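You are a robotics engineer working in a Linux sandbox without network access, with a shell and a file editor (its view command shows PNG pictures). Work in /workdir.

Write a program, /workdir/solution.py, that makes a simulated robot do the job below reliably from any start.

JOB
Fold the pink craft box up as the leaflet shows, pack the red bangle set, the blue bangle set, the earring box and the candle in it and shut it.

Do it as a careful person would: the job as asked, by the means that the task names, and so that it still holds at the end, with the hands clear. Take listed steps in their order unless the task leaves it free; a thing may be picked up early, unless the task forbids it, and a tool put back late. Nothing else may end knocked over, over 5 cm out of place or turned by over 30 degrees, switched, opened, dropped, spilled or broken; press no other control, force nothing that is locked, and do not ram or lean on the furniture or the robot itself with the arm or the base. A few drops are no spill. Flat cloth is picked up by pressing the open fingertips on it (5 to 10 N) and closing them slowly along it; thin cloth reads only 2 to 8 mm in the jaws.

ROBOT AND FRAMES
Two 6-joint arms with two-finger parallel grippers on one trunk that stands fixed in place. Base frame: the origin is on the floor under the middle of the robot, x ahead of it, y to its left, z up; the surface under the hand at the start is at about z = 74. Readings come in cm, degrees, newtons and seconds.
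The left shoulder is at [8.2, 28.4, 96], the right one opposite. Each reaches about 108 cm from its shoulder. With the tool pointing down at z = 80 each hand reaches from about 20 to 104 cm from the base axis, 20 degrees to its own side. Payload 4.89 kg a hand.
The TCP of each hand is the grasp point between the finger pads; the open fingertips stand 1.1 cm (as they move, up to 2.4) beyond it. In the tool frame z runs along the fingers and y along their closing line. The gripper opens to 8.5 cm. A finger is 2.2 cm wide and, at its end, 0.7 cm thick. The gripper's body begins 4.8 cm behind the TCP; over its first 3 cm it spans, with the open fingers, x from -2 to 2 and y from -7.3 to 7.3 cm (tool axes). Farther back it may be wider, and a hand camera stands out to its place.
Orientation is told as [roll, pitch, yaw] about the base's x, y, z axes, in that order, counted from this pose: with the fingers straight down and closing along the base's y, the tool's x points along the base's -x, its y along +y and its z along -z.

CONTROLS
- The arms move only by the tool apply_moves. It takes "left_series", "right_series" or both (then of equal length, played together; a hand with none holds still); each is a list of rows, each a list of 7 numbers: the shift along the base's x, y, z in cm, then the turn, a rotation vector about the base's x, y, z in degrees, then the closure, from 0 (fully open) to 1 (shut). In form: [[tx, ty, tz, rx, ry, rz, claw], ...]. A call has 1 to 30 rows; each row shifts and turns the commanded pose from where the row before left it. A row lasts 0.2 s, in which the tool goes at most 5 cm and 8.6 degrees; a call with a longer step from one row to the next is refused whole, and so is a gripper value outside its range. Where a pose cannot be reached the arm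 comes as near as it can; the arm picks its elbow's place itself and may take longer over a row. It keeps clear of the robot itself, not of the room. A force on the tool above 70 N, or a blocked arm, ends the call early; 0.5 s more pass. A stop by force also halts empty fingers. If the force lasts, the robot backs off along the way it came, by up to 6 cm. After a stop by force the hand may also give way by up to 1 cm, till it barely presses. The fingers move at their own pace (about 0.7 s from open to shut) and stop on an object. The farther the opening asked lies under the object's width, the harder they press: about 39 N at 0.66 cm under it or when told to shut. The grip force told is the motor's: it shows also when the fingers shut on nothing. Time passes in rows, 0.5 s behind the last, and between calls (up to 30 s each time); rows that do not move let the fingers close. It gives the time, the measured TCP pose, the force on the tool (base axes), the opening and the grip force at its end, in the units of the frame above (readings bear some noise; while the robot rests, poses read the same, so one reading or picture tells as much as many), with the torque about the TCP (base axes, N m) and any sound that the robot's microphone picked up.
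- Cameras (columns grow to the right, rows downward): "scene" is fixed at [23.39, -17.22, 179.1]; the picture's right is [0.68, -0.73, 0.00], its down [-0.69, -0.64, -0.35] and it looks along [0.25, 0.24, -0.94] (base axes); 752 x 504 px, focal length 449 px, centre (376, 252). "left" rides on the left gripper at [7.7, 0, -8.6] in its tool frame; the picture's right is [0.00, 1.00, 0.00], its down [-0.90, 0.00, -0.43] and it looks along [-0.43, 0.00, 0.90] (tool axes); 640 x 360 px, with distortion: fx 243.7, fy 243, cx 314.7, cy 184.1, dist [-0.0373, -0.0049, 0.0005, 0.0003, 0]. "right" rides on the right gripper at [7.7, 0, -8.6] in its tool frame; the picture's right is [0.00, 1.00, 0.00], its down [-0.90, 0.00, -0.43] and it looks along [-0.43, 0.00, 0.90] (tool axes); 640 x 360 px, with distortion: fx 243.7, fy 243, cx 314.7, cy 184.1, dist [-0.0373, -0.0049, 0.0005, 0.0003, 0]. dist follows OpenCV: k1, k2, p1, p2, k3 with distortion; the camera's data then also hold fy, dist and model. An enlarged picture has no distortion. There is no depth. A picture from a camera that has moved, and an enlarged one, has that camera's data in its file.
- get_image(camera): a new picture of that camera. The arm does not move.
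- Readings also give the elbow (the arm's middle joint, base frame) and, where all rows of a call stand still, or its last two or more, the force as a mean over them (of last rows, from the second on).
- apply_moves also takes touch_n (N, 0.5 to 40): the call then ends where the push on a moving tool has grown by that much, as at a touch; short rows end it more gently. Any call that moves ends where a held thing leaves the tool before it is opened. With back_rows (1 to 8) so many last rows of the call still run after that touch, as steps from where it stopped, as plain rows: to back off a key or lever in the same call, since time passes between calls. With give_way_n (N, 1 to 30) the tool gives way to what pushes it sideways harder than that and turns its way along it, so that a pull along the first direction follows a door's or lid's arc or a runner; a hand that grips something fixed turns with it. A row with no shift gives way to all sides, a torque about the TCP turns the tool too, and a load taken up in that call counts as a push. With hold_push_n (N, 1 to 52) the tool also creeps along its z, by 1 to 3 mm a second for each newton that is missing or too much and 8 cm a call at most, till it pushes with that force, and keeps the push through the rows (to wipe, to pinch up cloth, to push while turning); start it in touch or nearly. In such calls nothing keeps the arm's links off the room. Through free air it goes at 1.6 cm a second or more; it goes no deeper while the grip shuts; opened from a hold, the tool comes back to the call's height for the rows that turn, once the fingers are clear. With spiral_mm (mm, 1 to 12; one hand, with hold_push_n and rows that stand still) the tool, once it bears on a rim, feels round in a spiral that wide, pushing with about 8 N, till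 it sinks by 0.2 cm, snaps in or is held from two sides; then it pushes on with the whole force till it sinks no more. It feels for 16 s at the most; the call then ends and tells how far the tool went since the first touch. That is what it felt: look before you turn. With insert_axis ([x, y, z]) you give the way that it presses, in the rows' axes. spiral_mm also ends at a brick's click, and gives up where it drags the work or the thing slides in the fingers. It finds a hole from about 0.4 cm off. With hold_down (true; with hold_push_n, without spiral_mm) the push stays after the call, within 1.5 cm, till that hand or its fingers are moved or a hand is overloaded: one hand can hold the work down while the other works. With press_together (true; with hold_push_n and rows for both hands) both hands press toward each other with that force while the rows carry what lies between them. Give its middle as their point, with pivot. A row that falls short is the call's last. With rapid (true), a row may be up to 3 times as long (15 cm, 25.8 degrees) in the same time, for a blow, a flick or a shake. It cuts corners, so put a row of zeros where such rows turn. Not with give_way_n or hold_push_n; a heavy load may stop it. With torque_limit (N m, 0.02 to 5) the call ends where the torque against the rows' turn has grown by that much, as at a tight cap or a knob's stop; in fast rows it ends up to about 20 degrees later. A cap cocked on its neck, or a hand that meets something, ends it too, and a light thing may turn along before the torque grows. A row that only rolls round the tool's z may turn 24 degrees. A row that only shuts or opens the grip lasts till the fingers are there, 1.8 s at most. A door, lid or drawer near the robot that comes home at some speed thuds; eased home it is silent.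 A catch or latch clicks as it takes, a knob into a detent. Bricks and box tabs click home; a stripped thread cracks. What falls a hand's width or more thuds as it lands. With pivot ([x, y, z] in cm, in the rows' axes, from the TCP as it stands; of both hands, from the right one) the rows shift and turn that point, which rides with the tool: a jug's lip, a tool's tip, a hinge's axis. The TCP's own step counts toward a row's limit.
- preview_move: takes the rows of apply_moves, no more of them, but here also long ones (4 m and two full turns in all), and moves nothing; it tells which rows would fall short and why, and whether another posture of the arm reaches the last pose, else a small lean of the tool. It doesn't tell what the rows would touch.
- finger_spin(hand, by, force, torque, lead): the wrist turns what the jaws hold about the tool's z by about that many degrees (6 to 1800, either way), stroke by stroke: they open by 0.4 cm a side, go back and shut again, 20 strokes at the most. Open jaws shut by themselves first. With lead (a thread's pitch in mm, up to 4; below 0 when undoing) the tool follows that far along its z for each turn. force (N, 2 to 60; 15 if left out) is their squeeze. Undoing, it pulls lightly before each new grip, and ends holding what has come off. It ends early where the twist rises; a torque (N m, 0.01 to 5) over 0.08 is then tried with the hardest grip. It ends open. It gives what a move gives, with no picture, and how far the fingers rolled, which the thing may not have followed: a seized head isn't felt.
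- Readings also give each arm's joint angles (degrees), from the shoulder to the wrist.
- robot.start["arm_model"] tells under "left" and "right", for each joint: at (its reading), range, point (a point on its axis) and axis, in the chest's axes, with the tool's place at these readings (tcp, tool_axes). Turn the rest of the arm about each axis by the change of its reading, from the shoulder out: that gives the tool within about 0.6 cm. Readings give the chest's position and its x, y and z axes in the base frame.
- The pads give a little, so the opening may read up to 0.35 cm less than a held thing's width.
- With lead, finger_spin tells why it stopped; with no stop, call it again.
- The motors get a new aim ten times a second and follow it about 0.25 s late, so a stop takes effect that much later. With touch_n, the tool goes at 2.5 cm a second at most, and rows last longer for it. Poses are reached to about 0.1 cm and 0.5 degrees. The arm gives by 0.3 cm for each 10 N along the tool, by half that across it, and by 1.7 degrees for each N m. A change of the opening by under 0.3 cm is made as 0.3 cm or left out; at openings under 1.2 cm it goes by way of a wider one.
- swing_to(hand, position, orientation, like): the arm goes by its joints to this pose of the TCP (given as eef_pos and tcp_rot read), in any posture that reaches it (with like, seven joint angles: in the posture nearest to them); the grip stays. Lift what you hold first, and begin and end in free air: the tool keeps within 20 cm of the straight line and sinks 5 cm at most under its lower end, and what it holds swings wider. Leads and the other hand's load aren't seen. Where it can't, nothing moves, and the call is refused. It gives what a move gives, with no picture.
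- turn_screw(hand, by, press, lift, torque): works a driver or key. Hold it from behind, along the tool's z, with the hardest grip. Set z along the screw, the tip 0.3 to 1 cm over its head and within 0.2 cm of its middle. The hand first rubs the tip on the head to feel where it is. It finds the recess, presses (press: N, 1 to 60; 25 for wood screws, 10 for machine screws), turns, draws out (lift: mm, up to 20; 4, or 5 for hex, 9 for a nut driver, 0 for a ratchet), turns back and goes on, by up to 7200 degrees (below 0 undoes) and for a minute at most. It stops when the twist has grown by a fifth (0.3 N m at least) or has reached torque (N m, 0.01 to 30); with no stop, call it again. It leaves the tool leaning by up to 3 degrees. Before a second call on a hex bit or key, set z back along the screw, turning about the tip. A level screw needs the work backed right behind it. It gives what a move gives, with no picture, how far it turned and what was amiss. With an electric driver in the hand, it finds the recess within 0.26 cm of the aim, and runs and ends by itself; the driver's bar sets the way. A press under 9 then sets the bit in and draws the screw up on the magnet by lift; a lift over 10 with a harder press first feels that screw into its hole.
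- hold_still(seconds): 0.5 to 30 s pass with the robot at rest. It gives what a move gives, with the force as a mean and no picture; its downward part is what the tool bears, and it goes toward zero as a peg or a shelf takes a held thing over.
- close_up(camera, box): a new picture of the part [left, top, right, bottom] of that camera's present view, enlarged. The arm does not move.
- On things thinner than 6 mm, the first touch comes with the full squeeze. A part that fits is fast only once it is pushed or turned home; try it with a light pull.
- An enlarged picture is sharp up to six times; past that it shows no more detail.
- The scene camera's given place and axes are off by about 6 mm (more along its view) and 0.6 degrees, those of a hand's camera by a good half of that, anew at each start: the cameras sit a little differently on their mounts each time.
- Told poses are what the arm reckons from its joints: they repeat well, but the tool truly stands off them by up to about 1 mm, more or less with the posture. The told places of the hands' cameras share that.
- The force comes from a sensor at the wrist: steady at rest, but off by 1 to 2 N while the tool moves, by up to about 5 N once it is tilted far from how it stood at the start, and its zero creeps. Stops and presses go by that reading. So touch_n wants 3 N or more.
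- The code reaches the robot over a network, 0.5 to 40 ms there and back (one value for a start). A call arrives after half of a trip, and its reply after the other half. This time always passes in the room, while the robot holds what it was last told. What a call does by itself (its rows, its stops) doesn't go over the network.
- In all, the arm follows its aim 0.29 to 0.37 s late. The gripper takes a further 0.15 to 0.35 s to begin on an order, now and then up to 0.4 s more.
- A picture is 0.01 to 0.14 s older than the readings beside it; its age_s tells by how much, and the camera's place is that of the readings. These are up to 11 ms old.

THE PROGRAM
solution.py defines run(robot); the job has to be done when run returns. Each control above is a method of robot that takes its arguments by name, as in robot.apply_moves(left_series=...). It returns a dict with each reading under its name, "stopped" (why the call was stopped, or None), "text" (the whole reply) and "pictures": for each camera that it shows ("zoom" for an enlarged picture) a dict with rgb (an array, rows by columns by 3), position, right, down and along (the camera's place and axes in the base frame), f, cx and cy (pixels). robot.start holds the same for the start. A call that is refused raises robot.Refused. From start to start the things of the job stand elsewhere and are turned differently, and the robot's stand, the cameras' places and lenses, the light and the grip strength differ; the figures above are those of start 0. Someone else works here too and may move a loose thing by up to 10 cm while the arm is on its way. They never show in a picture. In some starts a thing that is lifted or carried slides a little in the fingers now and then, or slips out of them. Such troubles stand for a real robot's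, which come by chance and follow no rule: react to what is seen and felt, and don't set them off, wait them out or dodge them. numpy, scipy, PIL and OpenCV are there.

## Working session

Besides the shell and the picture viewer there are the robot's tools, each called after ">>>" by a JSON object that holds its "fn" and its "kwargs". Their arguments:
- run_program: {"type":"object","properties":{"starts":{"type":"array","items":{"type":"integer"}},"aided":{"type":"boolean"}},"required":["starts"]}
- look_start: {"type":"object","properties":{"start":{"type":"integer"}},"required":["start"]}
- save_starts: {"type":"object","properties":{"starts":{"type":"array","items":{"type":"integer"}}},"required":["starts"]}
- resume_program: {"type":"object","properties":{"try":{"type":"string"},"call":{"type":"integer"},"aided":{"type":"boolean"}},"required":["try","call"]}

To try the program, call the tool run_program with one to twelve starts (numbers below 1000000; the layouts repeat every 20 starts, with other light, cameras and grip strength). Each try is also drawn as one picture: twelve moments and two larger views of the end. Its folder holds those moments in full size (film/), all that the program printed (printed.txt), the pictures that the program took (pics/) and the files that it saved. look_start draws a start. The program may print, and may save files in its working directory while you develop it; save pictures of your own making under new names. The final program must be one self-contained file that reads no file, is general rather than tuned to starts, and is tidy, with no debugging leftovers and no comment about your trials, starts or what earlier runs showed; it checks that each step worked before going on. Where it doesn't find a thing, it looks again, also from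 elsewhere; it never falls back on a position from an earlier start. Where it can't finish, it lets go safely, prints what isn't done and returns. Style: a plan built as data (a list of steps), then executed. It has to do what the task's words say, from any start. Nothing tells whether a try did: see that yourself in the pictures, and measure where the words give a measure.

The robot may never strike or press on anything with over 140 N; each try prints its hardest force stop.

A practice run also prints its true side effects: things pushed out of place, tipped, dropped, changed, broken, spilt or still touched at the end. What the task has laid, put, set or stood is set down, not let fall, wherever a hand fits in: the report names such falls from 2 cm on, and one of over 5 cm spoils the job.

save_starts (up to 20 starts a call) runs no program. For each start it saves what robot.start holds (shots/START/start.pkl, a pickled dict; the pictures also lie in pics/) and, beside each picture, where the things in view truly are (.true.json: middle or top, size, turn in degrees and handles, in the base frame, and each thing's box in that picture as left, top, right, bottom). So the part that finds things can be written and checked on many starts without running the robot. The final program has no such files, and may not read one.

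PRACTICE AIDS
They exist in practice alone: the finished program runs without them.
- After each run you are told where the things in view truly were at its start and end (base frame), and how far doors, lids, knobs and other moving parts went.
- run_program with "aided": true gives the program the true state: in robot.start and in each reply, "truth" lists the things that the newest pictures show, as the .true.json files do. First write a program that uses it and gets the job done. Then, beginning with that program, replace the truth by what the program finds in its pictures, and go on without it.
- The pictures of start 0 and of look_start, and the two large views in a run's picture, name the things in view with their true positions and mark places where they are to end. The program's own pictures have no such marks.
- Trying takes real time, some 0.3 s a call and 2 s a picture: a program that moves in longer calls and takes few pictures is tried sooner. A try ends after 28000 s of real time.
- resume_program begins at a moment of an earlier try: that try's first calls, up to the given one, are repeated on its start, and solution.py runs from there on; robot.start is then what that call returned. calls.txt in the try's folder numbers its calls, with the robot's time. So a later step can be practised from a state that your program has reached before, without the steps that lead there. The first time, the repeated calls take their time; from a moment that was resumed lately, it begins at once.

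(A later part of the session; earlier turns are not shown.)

```bash
cd /workdir && cat src/i_pack.py src/j_plan.py; cat dev/fake.py dev/fk.sh dev/mk.py
```

```text
# ----------------------------------------------------------------------------- finding and packing

GRIP_HEIGHT, CARRY_HEIGHT = 0.25, 6.0
HELD = 3.0


def find_box(job):
    """Find the flat blank, and set the hand cameras right by looking at it from several sides."""
    rig = job.rig
    views = [rig.view(camera, picture) for camera, picture in rig.robot.start["pictures"].items()]
    if len(job.fence):
        views = job.views((*HANDS, "scene"))
    rough = fit_box(search(Box(48, 0, 0, TABLE_GUESS), views, 24, 60), views, mounts=dict(rig.mounts))[0]
    job.box = Box(rough.x, rough.y, rough.heading, TABLE_GUESS)
    job.set_fence()
    wide, close = [], []
    for hand in HANDS:
        job.fly(hand, PARK[hand], make_way=False)
        wide += job.views([hand])
    wide += job.views(["scene"])
    for hand, s in SIDE.items():
        for at, lean, yaw in (((5, 8 * s, 20), 25 * s, 90 * s), ((-1, 0, 10), 0, 0), ((5, -2 * s, 12), 0, -90 * s)):
            choices = options([[way(at, lean * V, OPEN)]], [yaw, 0.7 * yaw])
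            (_, pose, k), = job.choose(choices, hands=[hand])
            job.fly(hand, pose)
            close += job.views([hand])
            if yaw == 0 and hand == "left":
                feel_table(job, Hand(job, hand, choices.paths[k], k))
        if hand == "left":
            job.park(hand)
    job.box, shares, _ = fit_box(job.box, close, mounts=rig.mounts)
    if shares.min() < 0.6:
        raise Trouble("the views of the blank do not agree")
    for view in wide:
        view.set_mount(rig.mounts[view.camera])
        view.balance_on_table(job.box)
    for name, kind in KINDS.items():
        gift, agreement = find_gift(kind, wide[:2] + close, job.box, job.box.to_base(5 * U)[:2], 45)
        if agreement > 0.45:
            job.gifts[name] = gift
    job.set_fence()


def feel_table(job, hand):
    hand.go([way((-1, 0, 1.5), gap=OPEN)], 3)
    if not hand.go([way((-1, 0, -1), gap=OPEN)], 0.2, touch_n=3):
        raise Trouble("the table is not felt")
    job.box.table += hand.tip()[2] - CARD
    hand.rise(8)


def is_inside(job, gift):
    return (abs(job.box.from_base(vec(*gift.at, 0))[:2]) < (6, 7.5)).all()


def off_its_spot(job, gift):
    return norm(job.box.from_base(vec(*gift.at, 0))[:2] - gift.kind.spot)


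def sight(job, name, views, near, reach):
    """The gift as these views show it, on the table or in the box, or None."""
    for height, needed in ((0, 0.45), (CARD, 0.35)):
        gift, agreement = find_gift(KINDS[name], views, job.box, near, reach, height)
        if agreement > needed and is_inside(job, gift) == (height > 0):
            return gift
    return None


def hunt(job, name):
    """Look for a gift from one place after another."""
    places = [(0, 0)] + [(u, s * v) for u, v in ((2, 20), (18, 22), (-14, 16), (4, 34)) for s in (1, -1)]
    if name in job.gifts:
        was = job.box.from_base(vec(*job.gifts[name].at, 0))[:2]
        places.sort(key=lambda place: norm(was - place))
    for u, v in places:
        try:
            plan = job.choose(options([[way((u, v, 19), gap=OPEN)]], steps(-90, 90, 45)))
        except Trouble:
            continue
        job.arrive(plan)
        gift = sight(job, name, job.views([plan[0][0]]), job.box.to_base(5 * U)[:2], 48)
        if gift:
            return gift
    raise Trouble(f"the {name} is nowhere to be seen")


def grip_way(foot, width, yaw, pitch, gap=0.0):
    """The fingers on both sides of a gift that stands at `foot`; they lean away from the camera by `pitch`."""
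    tips = np.asarray(foot) + (GRIP_HEIGHT + PAD_WIDTH / 2 * sin(pitch)) * Z
    return np.r_[way(tips, pitch * vec(cos(yaw), sin(yaw)), width, yaw=yaw)[:6], gap]


def grip_options(job, gift):
    """Down over the gift, the fingers across its length."""
    foot, width = job.box.from_base(vec(*gift.at, gift.foot)), gift.kind.length
    gap = width + (0.9 if is_inside(job, gift) else 2.2)
    yaws = steps(-165, 180, 15) if gift.round else wrap(gift.yaw - job.box.heading + vec(90, -90))
    grips = list(product(yaws, (0, 12, 20)))
    paths = [[raised(grip_way(foot, width, *grip, gap), height) for height in (HOVER, 0)] for grip in grips]
    return options(paths, [0], [abs(yaw) / 200 + pitch / 8 for yaw, pitch in grips])


def pick(job, name):
    """Take a gift; looks again from right above it, in case it has been moved."""
    job.gifts[name] = gift = job.gifts.get(name) or hunt(job, name)
    for _ in range(5):
        job.set_fence()
        del job.gifts[name]
        choices = grip_options(job, gift)
        plan = job.choose(choices, gripping=True)
        job.gifts[name] = gift
        job.arrive(plan)
        (hand, _, k), = plan
        seen = sight(job, name, job.views([hand]), gift.at, 14)
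        settled = seen and norm(seen.at - gift.at) < 1 and (gift.round or abs(sin(seen.yaw - gift.yaw)) < 0.2)
        job.gifts[name] = gift = seen or hunt(job, name)
        if settled:
            break
    else:
        raise Trouble(f"the {name} does not stay in one place")
    paths = grip_options(job, gift).paths
    hand = Hand(job, hand, paths[norm(wrap(paths[:, 0, 3:6] - choices.paths[k, 0, 3:6])).argmin()], k)
    hand.go([hand.path[0], raised(hand.path[1], 1.8)])
    if hand.go(hand.path[1:], 0.5, touch_n=4):
        raise Trouble(f"something is in the way of the fingers at the {name}")
    if abs(hand.grip(0) - gift.kind.length) > 0.6:
        raise Trouble(f"the fingers missed the {name}")
    job.rig.carrier, job.taken_from = hand.name, job.rig.pose[hand.name]
    del job.gifts[name]
    hand.rise(CARRY_HEIGHT + job.box.table - gift.foot)


def foot_height(job, hand):
    """How far above the table the foot of the gift in the fingers is."""
    return hand.tip()[2] - GRIP_HEIGHT - PAD_WIDTH / 2 * sin(norm(job.taken_from[3:5]))


def slippage(job, hand, kind):
    """How far the gift has slid in the fingers, in the box's axes."""
    if job.rig.measured(hand.name)[6] < HELD:
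        raise Trouble("it slipped out of the fingers")
    near = job.box.to_base(hand.tip())[:2]
    gift, agreement = find_gift(kind, job.views([hand.name]), job.box, near, 6, foot_height(job, hand))
    slid = (job.box.from_base(vec(*gift.at, 0)) - hand.tip())[0] if agreement > 0.35 else 0
    return slid * U * (0.4 < abs(slid) < 2.5)


def pack(job, name):
    """Set a gift down on its spot in the box; it comes down wide of the gifts that are there."""
    kind = KINDS[name]
    if not job.rig.carrier:
        pick(job, name)
    (u, v), pitch = kind.spot, norm(job.taken_from[3:5])
    feet = (1.15 * u, v, CARRY_HEIGHT), (1.15 * u, v, CARD + 0.8), (u, v, CARD + 0.6), (u, v, -0.4)
    paths = vec(*[[grip_way(foot, kind.length, yaw, pitch) for foot in feet] for yaw in ALONG_V])
    hand, = job.take_places(options(paths[:, :1], [0]), hands=[job.rig.carrier])
    path = paths[hand.choice] - np.r_[slippage(job, hand, kind), 0, 0, hand.yaw, 0]
    hand.go(path[:1])
    touched = hand.go(path[1:], 0.4, touch_n=3.5)
    if not touched or foot_height(job, hand) > CARD + 1.5:
        raise Trouble("it does not come down on the floor of the box")
    job.rig.carrier = None
    hand.grip(kind.length + 0.6)
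    hand.rise(HOVER)
    job.gifts[name] = (sight(job, name, job.views([hand.name]), job.box.to_base((*kind.spot, 0))[:2], 12)
                       or hunt(job, name))
    if off_its_spot(job, job.gifts[name]) > 0.8:
        raise Trouble("it does not lie in its place")


def confirm(job, name):
    """Pack a gift anew unless it still lies in its place."""
    if not job.rig.carrier:
        job.gifts[name] = hunt(job, name)
    if job.rig.carrier or off_its_spot(job, job.gifts[name]) > 1.3:
        pack(job, name)


# ----------------------------------------------------------------------------- the plan

# A step's `creases` are those that may stand anyhow after it has gone wrong.
Step = namedtuple("Step", "text action arguments creases", defaults=((), ()))
TRIES = 5


def make_plan():
    return [Step("find the blank and the gifts", find_box),
            *[Step(f"fold the {side} side up", fold_side, (side,), [side + " side"]) for side in ("right", "left")],
            Step("make room at the front", free_front_edge),
            *[Step(f"fold the {side} ears in", fold_ears, (side,), carried_by(side + " side")) for side in HANDS],
            Step("raise the front wall", raise_front, (), ["front wall"]),
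            Step("roll the inner wall over and lock its tabs", lock_front, (), ["front wall", "left side", "right side"]),
            Step("make room at the back", free_back),
            Step("fold the back wall", fold_back, (), ["floor"]),
            *[Step(f"fold the {side} wing", fold_wing, (side,), ["floor", side + " wing"]) for side in ("right", "left")],
            Step("fold the flap", fold_flap, (), ["floor", "flap"]),
            Step("set the box on its floor", set_upright, (), ["floor"]),
            *[Step(f"pack the {name}", pack, (name,)) for name in KINDS],
            *[Step(f"see that the {name} is still in", confirm, (name,)) for name in KINDS],
            Step("shut the lid", shut_lid, (), ["lid", "flap"]),
            Step("take the hands away", clear_hands)]


def clear_hands(job):
    for hand in HANDS:
        job.park(hand)


def let_go(job, name):
    """Free a hand of the card that it holds or presses on, and raise it. A gift stays in it."""
    rig, hand = job.rig, Hand(job, name, np.zeros((1, 7)), 0)
    if rig.carrier == name:
        rig.reading.update(rig.robot.hold_still(seconds=1))
    gap = rig.measured(name)[6]
    if rig.carrier == name and gap < HELD:
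        rig.carrier = None
    if rig.carrier != name and rig.reading[name + "_finger_force"] > 5 and gap > 0.1:
        hand.grip(min(gap + 1.0, OPEN))
    if hand.tip()[2] < 25:
        hand.rise(max(9 - hand.tip()[2], 3))


def look_again(job, creases):
    """See how the box stands and where the gifts near the hands lie."""
    if len(job.fence):
        job.look(*creases)
        views = job.views()
        for name, gift in job.gifts.items():
            job.gifts[name] = sight(job, name, views, gift.at, 14) or gift


def put_back(job):
    """Set a gift that is still held down where it was taken from."""
    name = job.rig.carrier
    if name:
        hand = Hand(job, name, np.zeros((1, 7)), 0)
        job.fly(name, raised(job.taken_from, CARRY_HEIGHT))
        hand.shift(-(CARRY_HEIGHT + 1) * Z, 0.4, touch_n=3.5)
        job.rig.carrier = None
        let_go(job, name)


def attempt(job, text, action, *arguments):
    """Returns whether the action worked."""
    try:
        action(job, *arguments)
        return True
    except (Trouble, job.rig.robot.Refused) as trouble:
        print(f"{text}: {trouble}")
        return False


def carry_out(job, step):
    job.shunned = []
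    for _ in range(TRIES):
        job.chosen = []
        if attempt(job, step.text, step.action, *step.arguments):
            return True
        job.shunned += job.chosen
        for hand in HANDS:
            attempt(job, "let go", let_go, hand)
        attempt(job, "look again", look_again, step.creases)
    return False


def run(robot):
    job, plan = Job(robot), make_plan()
    for number, step in enumerate(plan):
        if not carry_out(job, step):
            attempt(job, "put the gift back", put_back)
            print("Not done: " + "; ".join(left.text for left in plan[number:]))
            return
    print("The box is folded, packed and shut.")
"""dry run of the planning with a fake robot: perfect box knowledge"""
import pickle,sys,time,json,glob
exec(''.join(open(f).read() for f in sorted(glob.glob('src/*.py'))))
np.set_printoptions(precision=1,suppress=True,linewidth=200)
def truths(i):
    T=[]
    for f in glob.glob(f'shots/{i}/pics/*.true.json'):
        d=json.load(open(f)); T+=d if isinstance(d,list) else d['things']
    return T
class Fake:
    class Refused(Exception): pass
    def __init__(s,i):
        s.start=pickle.load(open(f'shots/{i}/start.pkl','rb')); s.r={k:v for k,v in s.start.items() if k!='pictures'}; s.t=0; s.calls=0; s.minroom=99
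    def apply_moves(s,**kw):
        r=s.r; r['stopped']=None; r['text']='heard: click, click'; s.calls+=1
        for h in HANDS:
            rows=kw.get(h+'_series')
            if not rows: continue
            assert 1<=len(rows)<=30
            R=Rotation.from_euler('xyz',r[h+'_tcp_rot'],degrees=True); p=vec(*r[h+'_eef_pos'])
            for row in rows:
                assert norm(vec(*row[:3]))<=5 and norm(vec(*row[3:6]))<=8.6,row
                p=p+row[:3]; R=Rotation.from_rotvec(row[3:6],degrees=True)*R; n=len(rows)
                lim=74+(0.1 if 5<OPEN*(1-row[6])<7 and not JOB.rig.carrier else 1.0 if JOB.rig.carrier else .3)
                if 'touch_n' in kw and p[2]-tip_length(max(OPEN*(1-row[6]),5*bool(JOB.rig.carrier)))-.25*(5<OPEN*(1-row[6])<7)<lim: r['stopped']='as was asked'; break
            r[h+'_eef_pos']=p; r[h+'_tcp_rot']=R.as_euler('xyz',degrees=True); r[h+'_gripper_width']=max(OPEN*(1-row[6]),s.thick)
            r[h+'_force']=[0,0,kw.get('hold_push_n',0)]
        s.t+=.2*n+.5
        return dict(r)
    thick=.3
    def hold_still(s,seconds): return s.r
def look(self,*c): return [self.box.angles[n] for n in c]
Job.look=look
def pry(hand,hinge,out,length,top): hand.go(pry_ways(hinge,out,length,top)); hand.rig.robot.t+=8
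def sight(job,name,views,near,reach):
    job.rig.robot.thick=KINDS[name].length if name in job.gifts else .3; return job.gifts.get(name) or Gift(KINDS[name],*near,job.box.heading+90,74.3)
def slippage(*a): return 0*U
Job.views=lambda s,c=0:[]
_choose=Job.choose; _park=Job.park
def park(s,h,a=0): NOTE.append('PARK'+str(a)); _park(s,h,a)
Job.park=park
def choose(self,works,helps=None,**kw):
    t=time.process_time(); plan=_choose(self,works,helps,**kw)
    P=[self.box.poses(c.paths[k]) for (h,_,k),c in zip(plan,(works,helps))]
    cl=[self.clearances(h,p,self.box.balls(),not kw.get('gripping')).min(0) for (h,_,k),p in zip(plan,P) for p[:,5] in [p[:,5]-p[0,5]+_[5]]]
    ap=room(arm_balls(plan[0][0],P[0]),arm_balls(plan[1][0],P[1])).min() if helps else 99
    NOTE.append(' '.join(f"{h[0]} {c.paths[k,0,[0,1,3,4,5]]}" for (h,_,k),c in zip(plan,(works,helps)))+f' cl {np.min(cl,0).clip(-9,9)} ap {ap:.1f} {time.process_time()-t:.1f}s')
    TIGHT.append(min((np.min(cl,0)/COMFORT[:5]).min(),ap/3)); return plan
Job.choose=choose
_join=Job.join
def join(self,hand,c):
    h=_join(self,hand,c); p=self.rig.pose[hand][None]; ap=room(arm_balls(hand,p),self.rig.balls(OTHER[hand]))[0]; NOTE.append(f'JOIN {hand[0]} {c.paths[h.choice,0,[1,3,4,5]]} ap {ap:.1f}'); TIGHT.append(ap/3 if 'J' not in sys.argv[1] else 0); return h
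Job.join=join
_mb=move_box
def move_box(job,d,tip=0.):
    _mb(job,d,tip); L=[t for t in T if t['name']=='craft box leaflet']; s=''
    if L and d>0:
        n=vec(cos(L[0]['yaw']+90),sin(L[0]['yaw']+90)); P=job.box.place(EDGE_POINTS); s=f"leaflet {((L[0]['centre'][:2]-P[:,:2])@n-9.8+.72*(P[:,2]-74)).min():.1f}"
    if d>0: NOTE.append(f'SLIDE {d:.1f} {s}'); TIGHT.append(0)
for i in [int(x) for x in sys.argv[2:]] or range(20):
    rb=Fake(i); JOB=job=Job(rb); T=truths(i); b=[t for t in T if t['name']=='pink craft box'][0]; job.box=Box(*b['centre'][:2],b['yaw']+90,74.)
    for t in T:
        n=t['name']
        if n=='bangle set': n=('red ' if job.box.from_base(vec(*t['centre']))[1]>0 else 'blue ')+n
        if n in KINDS: job.gifts[n]=Gift(KINDS[n],*t['centre'][:2],t['yaw'],74)
    job.set_fence(); NOTE=[]; TIGHT=[]
    for h in HANDS: job.park(h)
    for k,st in enumerate(make_plan()):
        if k==0 or k>7 and 'J' in sys.argv[1]: continue
        NOTE=[]; TIGHT=[1]; t0=rb.t
        try: st.action(job,*st.arguments)
        except Trouble as e: print(i,'FAIL',st.text,e,NOTE); [let_go(job,h) for h in HANDS]; continue
        if sys.argv[1]=='v' or min(TIGHT)<.35 or 'PARK10' in NOTE: print(i,st.text,f'{rb.t-t0:.0f}s',*NOTE)
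    print(i,'total',round(rb.t),rb.calls)
cd /workdir
export OMP_NUM_THREADS=1 OPENBLAS_NUM_THREADS=1
(python dev/fake.py q 0 1 2 3 4 5 6 7 8 9 > /tmp/f1.txt 2>&1 &) ; python dev/fake.py q 10 11 12 13 14 15 16 17 18 19 > /tmp/f2.txt 2>&1
while pgrep -f fake.py >/dev/null; do sleep 2; done
cat /tmp/f1.txt /tmp/f2.txt | grep -v total | grep -v 'make room.*PARK' | cut -c1-220
"""usage: mk.py [last=N] [state=path] [aided=0] [verbose=0] [tries=N] | mk.py final"""
import sys,glob,pickle,base64
a=dict(x.split('=') for x in sys.argv[1:] if '=' in x)
s=''.join(open(f).read() for f in sorted(glob.glob('/workdir/src/*.py')))
if 'final' not in sys.argv:
    st='None'
    if 'state' in a:
        f=sorted(glob.glob(a['state']))[0]; d=open(f,'rb').read(); st=f"pickle.loads(base64.b64decode({base64.b64encode(d)!r}))"; print(f,'call',pickle.loads(d)['n'])
    s+=open('/workdir/dev/hook.py').read()+f"LAST={a.get('last',99)}; AIDED={a.get('aided',1)}; VERBOSE={a.get('verbose',1)}; STATE={st}\n"
    if 'tries' in a: s+=f"TRIES={a['tries']}\n"
    if 'extra' in a: s+=open(a['extra']).read()
open('/workdir/solution.py','w').write(s); compile(s,'s','exec')
```

```bash
cd /workdir && cat src/d_see.py src/e_gift.py; cat dev/hook.py
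```

```text
# ----------------------------------------------------------------------------- seeing

class View:
    """A picture with its camera, and the robot's parts that may hide things in it."""

    def __init__(self, camera, picture, mount, balls):
        self.camera, self.balls = camera, balls
        self.rgb = np.asarray(picture["rgb"], np.float32)
        self.told_eye = vec(*picture["position"])
        self.told_axes = np.array([picture[k] for k in ("right", "down", "along")], float).T
        self.focal = vec(picture["f"], picture.get("fy", picture["f"]))
        self.centre = vec(picture["cx"], picture["cy"])
        self.dist = picture.get("dist", [0] * 5)
        self.size = vec(*self.rgb.shape[1::-1])
        self.set_mount(mount)
        self.set_grey(self.commonest_colour(cv2.resize(self.rgb, (96, 64), interpolation=cv2.INTER_AREA)))

    def set_mount(self, mount):
        """`mount`: the camera's true shift and turn from its told place, in its own axes."""
        self.eye = self.told_eye + self.told_axes @ mount[:3]
        self.axes = self.told_axes @ turn(mount[3:])

    @staticmethod
    def commonest_colour(colours):
        colours = colours.reshape(-1, 3) + 1
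        lit = colours[(colours.max(1) < 250) & (colours[:, 1] > 70)]
        tints = np.log(lit[:, ::2] / lit[:, 1:2]) if len(lit) > 20 else np.zeros((1, 2))
        tint = tints[np.argsort(tints[:, 0])[len(tints) // 4]]
        for width in (0.12, 0.08, 0.05, 0.04):
            tint = np.median(tints[norm(tints - tint) <= max(width, norm(tints - tint).min())], 0)
        return np.exp([tint[0], 0, tint[1]])

    def set_grey(self, grey):
        """Take out the colour cast and work out how pink each pixel is (table 0, card 1)."""
        self.colour = self.rgb / grey.astype(np.float32)
        red, green, blue = cv2.split(self.colour)
        self.tint = red - green + np.minimum(blue - green, 0)
        self.pink = np.clip(cv2.GaussianBlur(self.tint / (red + green + 30), (0, 0), 0.7) / 0.15, 0, 1)

    def balance_on_table(self, box):
        around = box.to_base(vec(*product(steps(-12, 26, 1), (-15, -14, 14, 15), [0])))
        pixels = self.project(around)
        good = self.shows(around, pixels) & np.isinf(box.cast(self.eye, around - self.eye)[0])
        if good.sum() > 30:
            self.set_grey(self.commonest_colour(self.sample(cv2.blur(self.rgb, (5, 5)), pixels[good])))

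    def bend(self, flat):
        k1, k2, p1, p2, k3 = self.dist
        x, y = flat[..., 0], flat[..., 1]
        r2 = np.minimum(x * x + y * y, 3.0)
        gain = 1 + r2 * (k1 + r2 * (k2 + r2 * k3))
        return np.stack([x * gain + 2 * p1 * x * y + p2 * (r2 + 2 * x * x),
                         y * gain + 2 * p2 * x * y + p1 * (r2 + 2 * y * y)], -1)

    def project(self, points):
        local = (points - self.eye) @ self.axes
        return self.centre + self.focal * self.bend(local[..., :2] / np.maximum(local[..., 2:], 1e-2))

    def rays(self, pixels):
        bent = flat = (pixels - self.centre) / self.focal
        for _ in range(6):
            flat = flat + bent - self.bend(flat)
        return unit(np.c_[flat, np.ones(len(flat))] @ self.axes.T)

    def within(self, pixels, border=3):
        return ((pixels > border) & (pixels < self.size - border - 1)).all(-1)

    def shows(self, points, pixels):
        """Which points are in the picture and not behind the robot."""
        rays, balls = points - self.eye, self.balls[:, :3] - self.eye
        along = unit(rays) @ balls.T
        hidden = ((balls ** 2).sum(1) - along ** 2 < self.balls[:, 3] ** 2) & (along > 0)
        hidden &= (along < norm(rays)[:, None] + 1) & (norm(balls) > self.balls[:, 3] + 2)
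        return self.within(pixels) & ~hidden.any(1)

    @staticmethod
    def sample(image, pixels):
        flat = np.clip(pixels, -9, 9999).reshape(-1, 2).astype(np.float32)
        padded = np.resize(flat, (len(flat) // 1000 + 1, 1000, 2))
        values = cv2.remap(image, padded, None, cv2.INTER_LINEAR, borderMode=cv2.BORDER_REPLICATE)
        return values.reshape(-1, *image.shape[2:])[:len(flat)].reshape(pixels.shape[:-1] + image.shape[2:])


def search(box, views, reach, swing):
    """The best place for the box within `reach` and `swing` of where it is thought to be."""
    faces = box.from_base(box.place(FACE_POINTS))
    rim = box.from_base(box.place({n: p[:, :3] + 1.6 * p[:, 3:] for n, p in EDGE_POINTS.items()}))
    probes = []
    for view in views:
        bare = rim[np.isinf(box.cast(view.eye, box.to_base(rim) - view.eye)[0])]
        inside, outside = faces[::len(faces) // 70], bare[::max(1, len(bare) // 70)]
        weights = np.r_[np.full(len(inside), 1 / len(inside)), np.full(len(outside), -1 / max(1, len(outside)))]
        probes.append((view, cv2.GaussianBlur(view.pink, (0, 0), 2), np.vstack([inside, outside]), weights))
    for step, turn_step in ((2.0, 6.0), (0.7, 2.0), (0.3, 0.8)):
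        shifts = vec(*product(steps(-reach, reach, step), steps(-reach, reach, step), [0]))
        turns = steps(-swing, swing, turn_step)
        scores = np.zeros((len(turns), len(shifts)))
        for (view, pink, points, weights), (k, angle) in product(probes, enumerate(turns)):
            pixels = view.project(box.but(shift=(0, 0, angle, 0)).to_base(points) + shifts[:, None])
            scores[k] += (view.sample(pink, pixels) * view.within(pixels)) @ weights
        k, j = np.unravel_index(scores.argmax(), scores.shape)
        box = box.but(shift=(*shifts[j, :2], turns[k], 0))
        reach, swing = 1.4 * step, 1.5 * turn_step
    return box


def match_edges(box, view, span):
    """Pair the box's pink outlines with those in the picture, within `span` pixels.

    Returns the points' numbers, the outlines' normals in the picture, the pixels found,
    and how many points should have been found.
    """
    points = box.place(EDGE_POINTS)
    pixels = view.project(points)
    index = np.flatnonzero(view.shows(points, pixels))
    pixels = pixels[index]
    ahead = view.project(box.place({n: p[:, :3] + 0.05 * np.cross(Z, p[:, 3:]) for n, p in EDGE_POINTS.items()})[index])
    normals = unit((ahead - pixels + 1e-9)[:, ::-1] * (1, -1))
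    probes = pixels[:, None] + vec(-2.5, -0.4, 0.4, 2.5)[:, None] * normals[:, None]
    pink = box.cast(view.eye, view.rays(probes.reshape(-1, 2)))[1].reshape(-1, 4)
    keep = (pink[:, 0] == pink[:, 1]) & (pink[:, 1] != pink[:, 2]) & (pink[:, 2] == pink[:, 3])
    index, pixels, normals = index[keep], pixels[keep], normals[keep] * np.where(pink[keep, :1], 1, -1)
    if not len(index):
        return index, normals, pixels, 0
    offsets = np.arange(-span, span + 0.1, 0.5)
    profile = view.sample(view.pink, pixels[:, None] + offsets[:, None] * normals[:, None])
    falls = (profile[:, :-1] >= 0.6) & (profile[:, 1:] < 0.6)
    shift = offsets[np.where(falls, abs(offsets[:-1]), 99).argmin(1)]
    window = np.arange(-2.5, 2.6, 0.5)
    for _ in range(2):
        tint = view.sample(view.tint, pixels[:, None] + (shift[:, None] + window)[..., None] * normals[:, None])
        high, low = tint[:, :2].mean(1), tint[:, -2:].mean(1)
        level = (tint - low[:, None]) / np.maximum(high - low, 1)[:, None]
        shift = shift + np.clip(0.5 * level.sum(1) - 2.75, -1.5, 1.5)
    found = falls.any(1) & (high - low > np.maximum(5, 0.35 * high))
    return index[found], normals[found], (pixels + shift[:, None] * normals)[found], len(index)


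def fit_box(box, views, loose=(), mounts=None, spans=(12, 6, 3, 3)):
    """Fit the box's place and the creases `loose` to the outlines in the views.

    With `mounts`, the cameras' mounts are fitted too, and the table's height a little. Returns the box
    and, for each view, the share and number of its outline points that agree.
    """
    cameras = list(mounts or ())
    slack = np.r_[0.7, 0.7, 2.0, 0.02 if mounts else 1e-4, [8.0] * len(loose), [0.4] * 6 * len(cameras)]
    state = np.zeros(len(slack))

    def apply(values):
        for view in views if mounts else ():
            view.set_mount(values[4 + len(loose):].reshape(-1, 6)[cameras.index(view.camera)])
        return box.but({n: box.angles[n] + d for n, d in zip(loose, values[4:])}, values[:4])

    def errors(values):
        points = apply(values).place(EDGE_POINTS)
        return [((view.project(points[index]) - found) * normals).sum(1)
                for view, (index, normals, found, _) in zip(views, matches)]

    for span in spans:
        matches = [match_edges(apply(state), view, span) for view in views]
        start, error = state, np.concatenate(errors(state))
        slopes = np.stack([(np.concatenate(errors(state + 0.01 * e)) - error) / 0.01 for e in np.eye(len(state))], 1)
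        for scale in np.geomspace(span, span / 5, 6):
            weights = 0.3 / (1 + ((error + slopes @ (state - start)) / scale) ** 2) ** 2
            system = slopes.T @ (weights[:, None] * slopes) + np.diag(slack ** -2.0)
            state = start - np.linalg.solve(system, slopes.T @ (weights * error) + start / slack ** 2)
    agree = np.array([(abs(e) < 1.3).sum() for e in errors(state)])
    for camera, mount in zip(cameras, state[4 + len(loose):].reshape(-1, 6)):
        mounts[camera] = mount
    return apply(state), agree / np.maximum([m[3] for m in matches], 1), agree


def foldings(name):
    """The ways in which a crease may stand, with the creases next to it that move along."""
    if name == "front wall":
        curls = ((0, 0), (8, 27), (30, 10), (20, 50), (50, 45), (30, 72), (72, 62), (50, 90), (90, 90))
        return [{name: a, "wall top": top, "inner wall": inner}
                for a, (top, inner) in product((0, 15, 30, 42, 55, 72, 90), curls) if a > 50 or top + inner < 110]
    if name == "lid":
        return [{"back wall": back, name: a} for back, a in product(steps(30, 90, 12), steps(0, 90, 10))]
    if name == "floor":
        return [{name: a * tipped, "back wall": a} for a, tipped in product(steps(0, 56, 8), (0, 1))]
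    return [{name: a} for a in steps(0, 120, 4)]


def scan_crease(box, views, name):
    """The folding of a crease that explains the pictures best."""
    ways = foldings(name)
    moving = carried_by(next(iter(ways[0])))
    ways.append({})
    trials = [box.but(folding) for folding in ways]
    swept = np.vstack([t.place({n: p[:len(p) * (n in moving)] for n, p in EDGE_POINTS.items()}) for t in trials])
    scores = np.zeros(len(trials))
    for view in views:
        seen = view.project(swept)
        seen = seen[view.shows(swept, seen)]
        if len(seen) < 20:
            continue
        mask = np.zeros(view.pink.shape, np.uint8)
        cv2.fillConvexPoly(mask, cv2.convexHull(seen.astype(np.int32)), 1)
        pixels = np.argwhere(mask)[:, ::-1]
        pixels = pixels[np.random.default_rng(0).permutation(len(pixels))[:5000]].astype(float)
        rays = view.rays(pixels)
        clear = view.shows(view.eye + rays * norm(swept.mean(0) - view.eye), pixels)
        rays, evidence = rays[clear], view.sample(view.pink, pixels[clear]) - 0.6
        depth, pink = box.cast(view.eye, rays, [n for n in PANELS if n not in moving])
        for k, trial in enumerate(trials):
            near, its_pink = trial.cast(view.eye, rays, moving)
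            scores[k] += evidence @ np.where(near < depth, its_pink, pink)
    return ways[scores.argmax()] if scores.any() else {}


# ----------------------------------------------------------------------------- the gifts
# A gift's outline is a rounded rectangle. It is coloured all over, except for what shows
# inside a `wall` at the top and down to the share `hollow` of its height. `spot` is its
# place in the box.

Kind = namedtuple("Kind", "length width height corner wall hollow hue spread spot")
KINDS = {"red bangle set": Kind(5.6, 5.6, 1.8, 2.8, 0.35, 1, 360, 13, (-2.3, 3.2)),
         "blue bangle set": Kind(5.6, 5.6, 1.8, 2.8, 0.35, 1, 246, 38, (2.85, -3.2)),
         "earring box": Kind(5.2, 4.0, 1.9, 0.1, 9, 0, 183, 18, (3.3, 3.5)),
         "candle": Kind(4.8, 4.8, 1.8, 2.4, 0.4, 0, 35, 14, (-2.7, -3.6))}
LEVELS = np.linspace(1, 0, 5)
WINDOW = vec(*[(x, y, 0) for x, y in product(steps(-4.2, 4.2, 0.2), repeat=2) if np.hypot(x, y) < 4.2])


def colour_map(view, kind, in_box):
    """How much each pixel has the gift's colour, from 0 to 1. Shaded card is nearly red."""
    hue, saturation, value = cv2.split(cv2.cvtColor(cv2.GaussianBlur(view.colour, (0, 0), 0.7), cv2.COLOR_RGB2HSV))
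    least = 0.2 if abs(wrap(kind.hue)) > 20 else 0.4 if in_box else 0.26
    return (np.clip((saturation * value / (value + 6) - least) / 0.12, 0, 1)
            * np.clip((kind.spread - abs(wrap(hue - kind.hue))) / 5, 0, 1))


class Gift:
    """A gift's place: its middle, the way its length points and the height of its foot."""

    def __init__(self, kind, x, y, yaw, foot):
        self.kind, self.at, self.yaw, self.foot = kind, vec(x, y), yaw, foot
        self.round = kind.length == kind.width

    def distance(self, points):
        """How far points (x, y) are outside the outline."""
        kind, axes = self.kind, vec((cos(self.yaw), -sin(self.yaw)), (sin(self.yaw), cos(self.yaw)))
        over = abs((points - self.at) @ axes) - vec(kind.length, kind.width) / 2 + kind.corner
        return (np.hypot(*np.maximum(over, 0).T).T + np.minimum(np.maximum(over[..., 0], over[..., 1]), 0)
                - kind.corner)

    def balls(self):
        """Balls that fill the gift."""
        grid = vec(*product(steps(-2.4, 2.4, 0.6), repeat=2)) + self.at
        grid = grid[self.distance(grid) < -0.7]
        return np.c_[grid, np.full(len(grid), self.foot + 1), np.full(len(grid), 0.9)]

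    def cover(self, crossings, blur):
        """How much of its colour shows along rays, given where these cross its levels."""
        distance = self.distance(crossings)
        through = distance[1 - LEVELS <= self.kind.hollow].max(0) + self.kind.wall
        return np.clip(0.5 + np.minimum(-distance.min(0), through) / blur, 0, 1)

    def window(self, view, colour, box, every):
        """The unhidden rays around the gift: where they cross its levels, and their colour."""
        points = WINDOW[::every] + vec(*self.at, self.foot + self.kind.height / 2)
        points = points[view.shows(points, view.project(points))]
        points = points[box.cast(view.eye, points - view.eye)[0] > 1]
        share = (self.foot + self.kind.height * LEVELS[:, None] - view.eye[2]) / (points[:, 2] - view.eye[2])
        return (view.eye + share[..., None] * (points - view.eye))[..., :2], view.sample(colour, view.project(points))


def fit_gift(gift, views, colours, box):
    """Fit a gift to the views. Returns it and how well its colour agrees, from 0 to 1."""
    def placed(values):
        return Gift(gift.kind, values[0], values[1], 20 * values[2], gift.foot)

    for blur, every in ((0.8, 4), (0.25, 1 + len(views) // 4)):
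        windows = [gift.window(view, colour, box, every) for view, colour in zip(views, colours)]
        crossings, seen = np.hstack([w[0] for w in windows]), np.hstack([w[1] for w in windows])
        if len(seen) * every < 0.5 * len(WINDOW):
            return gift, 0.0
        yaws = [gift.yaw] if gift.round or blur < 0.5 else steps(0, 165, 15)
        start = min((vec(*gift.at, yaw / 20) for yaw in yaws),
                    key=lambda values: abs(placed(values).cover(crossings, blur) - seen).sum())
        gift = placed(start + least_squares(lambda d: np.r_[placed(start + d).cover(crossings, blur) - seen, 0.1 * d],
                                            np.zeros(3), method="lm", xtol=1e-3, ftol=1e-3, max_nfev=30).x)
        cover = gift.cover(crossings, blur)
        agreement = np.minimum(cover, seen).sum() / max(np.maximum(cover, seen).sum(), 150 / every)
        if agreement < 0.25:
            break
    return gift, agreement


def find_gift(kind, views, box, near, reach, height=0.0):
    """The best match for a gift within `reach` of a point, at a height over the table, and how well it agrees."""
    colours, guesses = [colour_map(view, kind, height > 0) for view in views], []
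    foot = box.table + height
    for view, colour in zip(views, colours):
        grow = int(np.clip(0.5 * view.focal[0] / (view.eye[2] - foot), 2, 10)) * 2 + 1
        stats = cv2.connectedComponentsWithStats(cv2.dilate((colour > 0.5).astype(np.uint8), np.ones((grow, grow))))[2]
        rays = view.rays(stats[1:, :2] + stats[1:, 2:4] / 2)
        lengths = (foot + 1 - view.eye[2]) / np.minimum(rays[:, 2], -0.05)
        spots = (view.eye + lengths[:, None] * rays)[:, :2]
        sizes = (stats[1:, 2:4].max(1) - grow) * lengths / view.focal[0]
        for spot in spots[(sizes > 3.2) & (sizes < 16) & (norm(spots - near) < reach)]:
            if all(norm(spot - other) > 1.5 for other in guesses):
                guesses.append(spot)
    found = [fit_gift(Gift(kind, *spot, 0, foot), views, colours, box) for spot in guesses]
    return max(found + [(None, 0.01)], key=lambda match: match[1])




# ---- development hook
import pickle,time,base64,traceback,zlib
np.set_printoptions(precision=2,suppress=True,linewidth=200)
PIV={'right side':(0,-8.15),'left side':(0,8.15),'front wall':(-7.17,0),'back wall':(7.17,0),'lid':(11.66,0),'lid flap':(24.95,0),'left lid wing':(18.3,7.7),'right lid wing':(18.3,-7.7)}
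LOG=[]; LOOKS=[]; T0=time.time()
def short(n): return ''.join(w[0] for w in n.split()) if ' ' in n else n
def log(*a):
    LOG.append(f"[{CNT.n} {CNT.clock:.0f}s] "+' '.join(str(x) for x in a)); open('log.txt','w').write('\n'.join(LOG)+'\n')
class Counter:
    def __init__(s,r,n): s.r=r; s.n=n; s.start=r.start; s.Refused=r.Refused; s.clock=r.start.get('clock',0); s.truth=None
    def __getattr__(s,k):
        f=getattr(s.r,k)
        def g(**kw):
            s.n+=1; r=f(**kw); s.clock=r.get('clock',s.clock); s.truth=r.get('truth')
            if r.get('stopped') and 'as was asked' not in r['stopped']: log('STOP',r['stopped'][:110])
            for l in r['text'].splitlines():
                if 'heard' in l or 'short' in l: log('TEXT',l[:200])
            if k=='apply_moves' and VERBOSE:
                for h in HANDS:
                    if h+'_series' in kw: log('   mv',h[0],len(kw[h+'_series']),JOB.box.from_base(vec(*r[h+'_eef_pos'])),'F',vec(*r[h+'_force'])@JOB.box.axes,'w',r[h+'_gripper_width'],r[h+'_finger_force'])
            return r
        return g
def truth(job,at=(4,0,2),rad=20):
    if not AIDED: return None,{}
    v=SCENE; uv=v.project(job.box.to_base(at)); r=rad*v.focal[0]/norm(job.box.to_base(at)-v.eye); W,H=v.size
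    CNT.close_up(camera='scene',box=[int(x) for x in(max(0,uv[0]-r*W/H),max(0,uv[1]-r),min(W,uv[0]+r*W/H),min(H,uv[1]+r))])
    T=SEEN+(CNT.truth or []); A=[];P=[];ang={}
    for t in T:
        n=t['name'][15:]
        if t['name'].startswith('pink craft') and 'now' in t: ang[n.replace('lid flap','flap').replace('lid wing','wing')]=t['now']
        if n in PIV and t['pivot'][2]<74.35: A.append(PIV[n]);P.append(t['pivot'][:2])
        if t['name']=='pink craft box': A.append((0,0));P.append(t['centre'][:2])
    if len(set(A))<2: return None,ang
    A=np.array(A);P=np.array(P);_,k=np.unique(A,axis=0,return_index=True);A=A[k];P=P[k];a=A-A.mean(0);p=P-P.mean(0)
    y=np.degrees(np.arctan2((a[:,0]*p[:,1]-a[:,1]*p[:,0]).sum(),(a*p).sum()));R=turn(y*Z)[:2,:2]
    return vec(*(P.mean(0)-R@A.mean(0)),y),ang
SEEN=[]; VIEWS=[]
_view=Rig.view
def view(self,camera,picture=None):
    v=_view(self,camera,picture); v.call=CNT.n
    if picture is None: SEEN.extend(CNT.truth or []); VIEWS.append((camera,CNT.n,v.balls))
    return v
Rig.view=view
_look=Job.look
def look(self,*creases):
    SEEN.clear(); VIEWS.clear(); before=dict(vars(self.box)); before['angles']=dict(before['angles']); t=time.time()
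    try: return _look(self,*creases)
    finally:
        tp,ang=truth(self); b=self.box
        LOOKS.append(dict(views=list(VIEWS),before=before,creases=creases,pose=tp,angles=ang,mounts=dict(self.rig.mounts))); pickle.dump(LOOKS,open('looks.pkl','wb'))
        e='' if tp is None else np.r_[b.from_base(vec(*tp[:2],0))[:2],tp[2]-b.heading]
        log(' look',[short(c) for c in creases],vec(b.x,b.y,b.heading),'err',e,' '.join(f"{short(n)}={a:.0f}"+(f"/{ang[n]:.0f}" if n in ang else '') for n,a in b.angles.items() if abs(a)>.5 or abs(ang.get(n,0))>3))
Job.look=look
_choose=Job.choose
def choose(self,works,helps=None,**kw):
    t=time.process_time(); plan=_choose(self,works,helps,**kw)
    log(' plan',*[f"{h[0]} {c.paths[k,0]}" for (h,_,k),c in zip(plan,(works,helps))],f'{time.process_time()-t:.1f}s'); return plan
Job.choose=choose
_find=find_gift
def find_gift(kind,views,box,near,reach,in_box=0.):
    g,a=_find(kind,views,box,near,reach,in_box); name=[n for n,k in KINDS.items() if k==kind][0]
    c=[t for t in SEEN[::-1] if t['name'] in name and 'centre' in t]; e=''
    if g and c: t=min(c,key=lambda t:round(norm(g.at-t['centre'][:2])/3)); e=f"err {g.at-t['centre'][:2]} z {t['centre'][2]} tilt {t['tilt']} {'' if g.round else round((g.yaw-t['yaw']+90)%180-90,1)}"
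    log(' gift',name,round(in_box,1),None if g is None else box.from_base(vec(*g.at,0))[:2],round(a,2),e,[v.call for v in views]); return g,a
def snapshot(job):
    return dict(box=vars(job.box),fence=job.fence,gifts={n:(*g.at,g.yaw,g.foot) for n,g in job.gifts.items()},mounts=job.rig.mounts,pose=job.rig.pose,n=CNT.n,locked=job.locked,heard=job.rig.heard,carrier=job.rig.carrier,taken=job.taken_from)
_plan=make_plan
def make_plan():
    def wrapped(k,step):
        def action(job,*a):
            log('STEP',k,step.text,f'real {time.time()-T0:.0f}'); pickle.dump(dict(snapshot(job),step=k),open(f'state{k}_{CNT.n}.pkl','wb'))
            try: step.action(job,*a)
            except Trouble as e: log('TROUBLE',e); raise
            if k==0: log(' table',round(job.box.table,2),job.rig.mounts)
        return step._replace(action=action)
    return [wrapped(k,s) for k,s in enumerate(_plan())][(STATE or {}).get('step',0):LAST+1]
_Job=Job
def Job(robot):
    global JOB,SCENE
    JOB=job=_Job(robot)
    if STATE:
        job.box=Box(**STATE['box']); job.fence=STATE['fence']; job.rig.mounts=STATE['mounts']; job.rig.pose=STATE['pose']
        job.locked=STATE.get('locked',{}); job.rig.heard=STATE.get('heard',''); job.rig.carrier=STATE.get('carrier'); job.taken_from=STATE.get('taken')
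        job.gifts={n:Gift(KINDS[n],*g) for n,g in STATE['gifts'].items()}
    if AIDED: SCENE=_view(job.rig,'scene',robot.start.get('pictures',{}).get('scene'))
    return job
_run=run
def run(robot):
    global CNT,AIDED
    CNT=Counter(robot,STATE['n'] if STATE else 0)
    try: _run(CNT)
    except Exception: log(traceback.format_exc()); print(traceback.format_exc()[-600:])
    log('END',f'real {time.time()-T0:.0f}')
```

```bash
cd /workdir && cat dev/ed.py /tmp/x1.py; ls runs | tail -30; grep -n -A45 'STEP 6' runs/049_start41/log.txt | cut -c1-200 | head -90
```

```text
def sub(p,*pairs):
    s=open(p).read()
    for a,b in pairs:
        assert s.count(a)==1,(p,a,s.count(a)); s=s.replace(a,b)
    open(p,'w').write(s)
def between(p,a,b,new):
    s=open(p).read(); i=s.index(a); j=s.index(b,i) if b else len(s); open(p,'w').write(s[:i]+new+s[j:])
_go=Hand.go
def go(self,ways,*a,**k):
    r=_go(self,ways,*a,**k)
    if DBG[0] and AIDED:
        SEEN.clear(); tp,ang=truth(self.job); log('      truth',{short(n):round(x) for n,x in ang.items() if n in('front wall','wall top','inner wall')})
    return r
Hand.go=go; DBG=[1]
046_start6
047_start6
048_start23
048_start25
048_start28
048_start31
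048_start32
048_start33
048_start34
048_start35
048_start36
048_start37
048_start38
048_start39
049_start40
049_start41
049_start42
049_start43
049_start44
049_start46
049_start47
049_start48
049_start50
049_start54
049_start56
049_start58
050_start41
051_start41
052_start41
053_start41
95:[98 185s] STEP 6 raise the front wall real 350
96-[98 185s]  plan r [-14.6    0.     8.58  -4.5    0.   -90.     6.  ] l [  5.95   0.     8.75  38.     0.   180.     0.  ] 15.8s
97-[99 206s]    mv r 15 [-14.61  -0.06   8.68] F [-0.17 -0.37  0.2 ] w 6.0 0.1
98-[100 209s]    mv l 15 [ 5.91 -0.05  8.8 ] F [-0.66 -1.14 -0.4 ] w 0.0 16.6
99-[103 209s]  look [] [52.32 -4.7  38.4 ] err [ 0.12 -0.01  0.35] ls=68/70 lfe=84/84 lbe=87/89 rs=67/68 rfe=85/83 rbe=84/87
100-[104 212s]    mv l 6 [6.   0.06 3.25] F [-0.59 -1.06  0.4 ] w 0.0 18.0
101-[105 213s]    mv l 6 [6.03 0.04 2.71] F [-5.62  5.47 33.6 ] w 0.0 10.9
102-[106 215s]    mv r 4 [-14.71   0.1    2.69] F [ 0.07 -0.56  0.5 ] w 6.0 0.0
103-[107 217s]    mv r 8 [-14.7    0.02   1.84] F [-0.19 -0.24 -0.1 ] w 6.0 0.0
104-[108 218s]    mv r 4 [-13.98   0.03   2.12] F [-0.58 -0.56  0.  ] w 6.0 0.0
105-[109 220s]    mv r 3 [-13.49   0.05   1.99] F [-7.9  -0.63  0.4 ] w 6.2 4.5
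106-[110 221s]    mv r 2 [-13.38   0.05   1.98] F [-11.64  -1.49   0.6 ] w 6.28 6.4
107-[111 225s]    mv r 19 [-11.28   0.05   7.42] F [ 0.41 -0.45 -0.4 ] w 6.04 0.0
108-[112 230s]    mv r 20 [-12.12   0.05   5.04] F [-2.1  -1.52  0.7 ] w 1.64 0.8
109-[113 232s]    mv r 3 [-12.05   0.03   5.13] F [1.57 0.54 1.7 ] w 0.32 15.7
110-[114 237s]    mv r 22 [-9.76 -0.    8.91] F [ 2.38 -2.14 -4.5 ] w 0.28 16.2
111-[115 239s]    mv r 3 [-9.76 -0.02  8.82] F [-0.26 -0.81 -0.2 ] w 3.8 0.0
112-[116 240s]    mv r 3 [-9.8  -0.02 13.87] F [-0.42 -0.69 -0.5 ] w 3.8 0.0
113-[117 242s]    mv l 4 [5.57 0.06 9.96] F [-0.77 -1.3  -0.7 ] w 0.0 16.5
114-[120 242s]  look ['fw'] [52.57 -4.56 38.61] err [ 0.07 -0.13 -0.09] fw=42/42 wt=9/31 iw=27/4 ls=70/70 lfe=83/84 lbe=89/89 rs=66/68 rfe=83/83 rbe=84/87
115-[120 242s] STEP 7 roll the inner wall over and lock its tabs real 462
116-[120 242s]  plan r [-16.52  -3.28  12.16 -15.   -10.    90.     5.2 ] l [  7.05   0.    10.54   8.     0.   180.     8.52] 0.2s
117-[121 250s]    mv r 26 [-16.37  -3.21  12.06] F [ 0.5 -1.3 -0.9] w 5.28 0.0
118-[122 252s]    mv l 6 [ 7.08 -0.01 10.57] F [-0.81  0.26  0.3 ] w 8.48 0.1
119-[125 252s]  look [] [52.67 -4.66 38.52] err [ 0.04  0.01 -0.03] fw=44/42 wt=8/31 iw=25/4 ls=69/70 lfe=84 lbe=89/89 rs=69/68 rfe=84/83 rbe=87/87
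120-[126 254s]    mv l 6 [ 7.07 -0.04  5.92] F [-0.5   0.01  4.5 ] w 8.6 1.4
121-[127 256s]    mv l 6 [ 7.   -0.06  4.47] F [-0.81 -1.02  6.5 ] w 8.8 0.0
122-[128 258s]    mv l 6 [ 7.07 -0.07  4.  ] F [-0.47  1.01 15.5 ] w 8.8 0.1
123-[129 259s]    mv r 4 [-16.65  -3.22   7.62] F [ 0.18 -1.55 -0.3 ] w 5.28 0.2
124-[130 262s]    mv r 11 [-7.88 -3.12  6.97] F [-1.37 -2.36 -0.4 ] w 5.28 0.0
125-[131 264s]    mv r 8 [-6.39 -3.28  6.06] F [0.92 0.67 5.2 ] w 3.8 1.3
126-[132 267s] STOP stopped in row 10 (right hand): the held thing left the tool; the commanded pose is now the measured one
127-[132 267s]    mv r 10 [-6.15 -3.39  4.62] F [ 2.37 -0.23  0.1 ] w 2.32 2.6
128-[133 268s]    mv r 2 [-6.19 -3.41  4.45] F [ 2.51 -0.21  5.8 ] w 2.28 2.1
129-[134 270s]    mv r 7 [-6.44 -3.35  4.51] F [7.39 3.19 1.6 ] w 2.2 17.1
130-[135 272s]    mv r 7 [-6.72 -3.37  4.52] F [4.42 0.57 3.9 ] w 1.84 14.2
131-[135 272s] TROUBLE the inner wall does not come down
132-[136 274s]    mv l 3 [ 7.03 -0.01  9.2 ] F [-0.52  0.15 -0.1 ] w 8.48 0.0
133-[137 277s]    mv r 3 [-6.79 -3.39  4.64] F [ 0.69 -0.42  2.  ] w 2.84 0.4
134-[138 278s]    mv r 3 [-6.91 -3.39 10.9 ] F [ 0.   -0.64 -0.8 ] w 2.92 1.7
135-[142 278s]  look ['fw'] [52.67 -4.66 38.52] err  fw=90/87 wt=70/73 iw=110/62 ls=69/87 lfe=84/89 lbe=89/85 rs=69/87 rfe=84/89 rbe=87/82
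136-[142 278s] STEP 7 roll the inner wall over and lock its tabs real 532
137-[142 278s]  plan r [-15.37  -3.28  12.16 -15.   -10.    90.     5.2 ] l [  7.05   0.    10.54   8.     0.   180.     8.52] 0.4s
138-[143 283s]    mv r 4 [-15.35  -3.27  12.22] F [ 0.22 -1.33 -0.8 ] w 5.16 0.0
139-[144 284s]    mv l 2 [ 6.97 -0.   10.52] F [-0.63  0.5  -0.2 ] w 8.48 0.1
140-[147 284s]  look [] [51.88 -6.   38.18] err [0.08 0.04 0.07] fw=92/51 wt=70/52 iw=110/43 ls=73/74 lfe=84/84 lbe=85/85 rs=74 rfe=85/83 rbe=83/82
```

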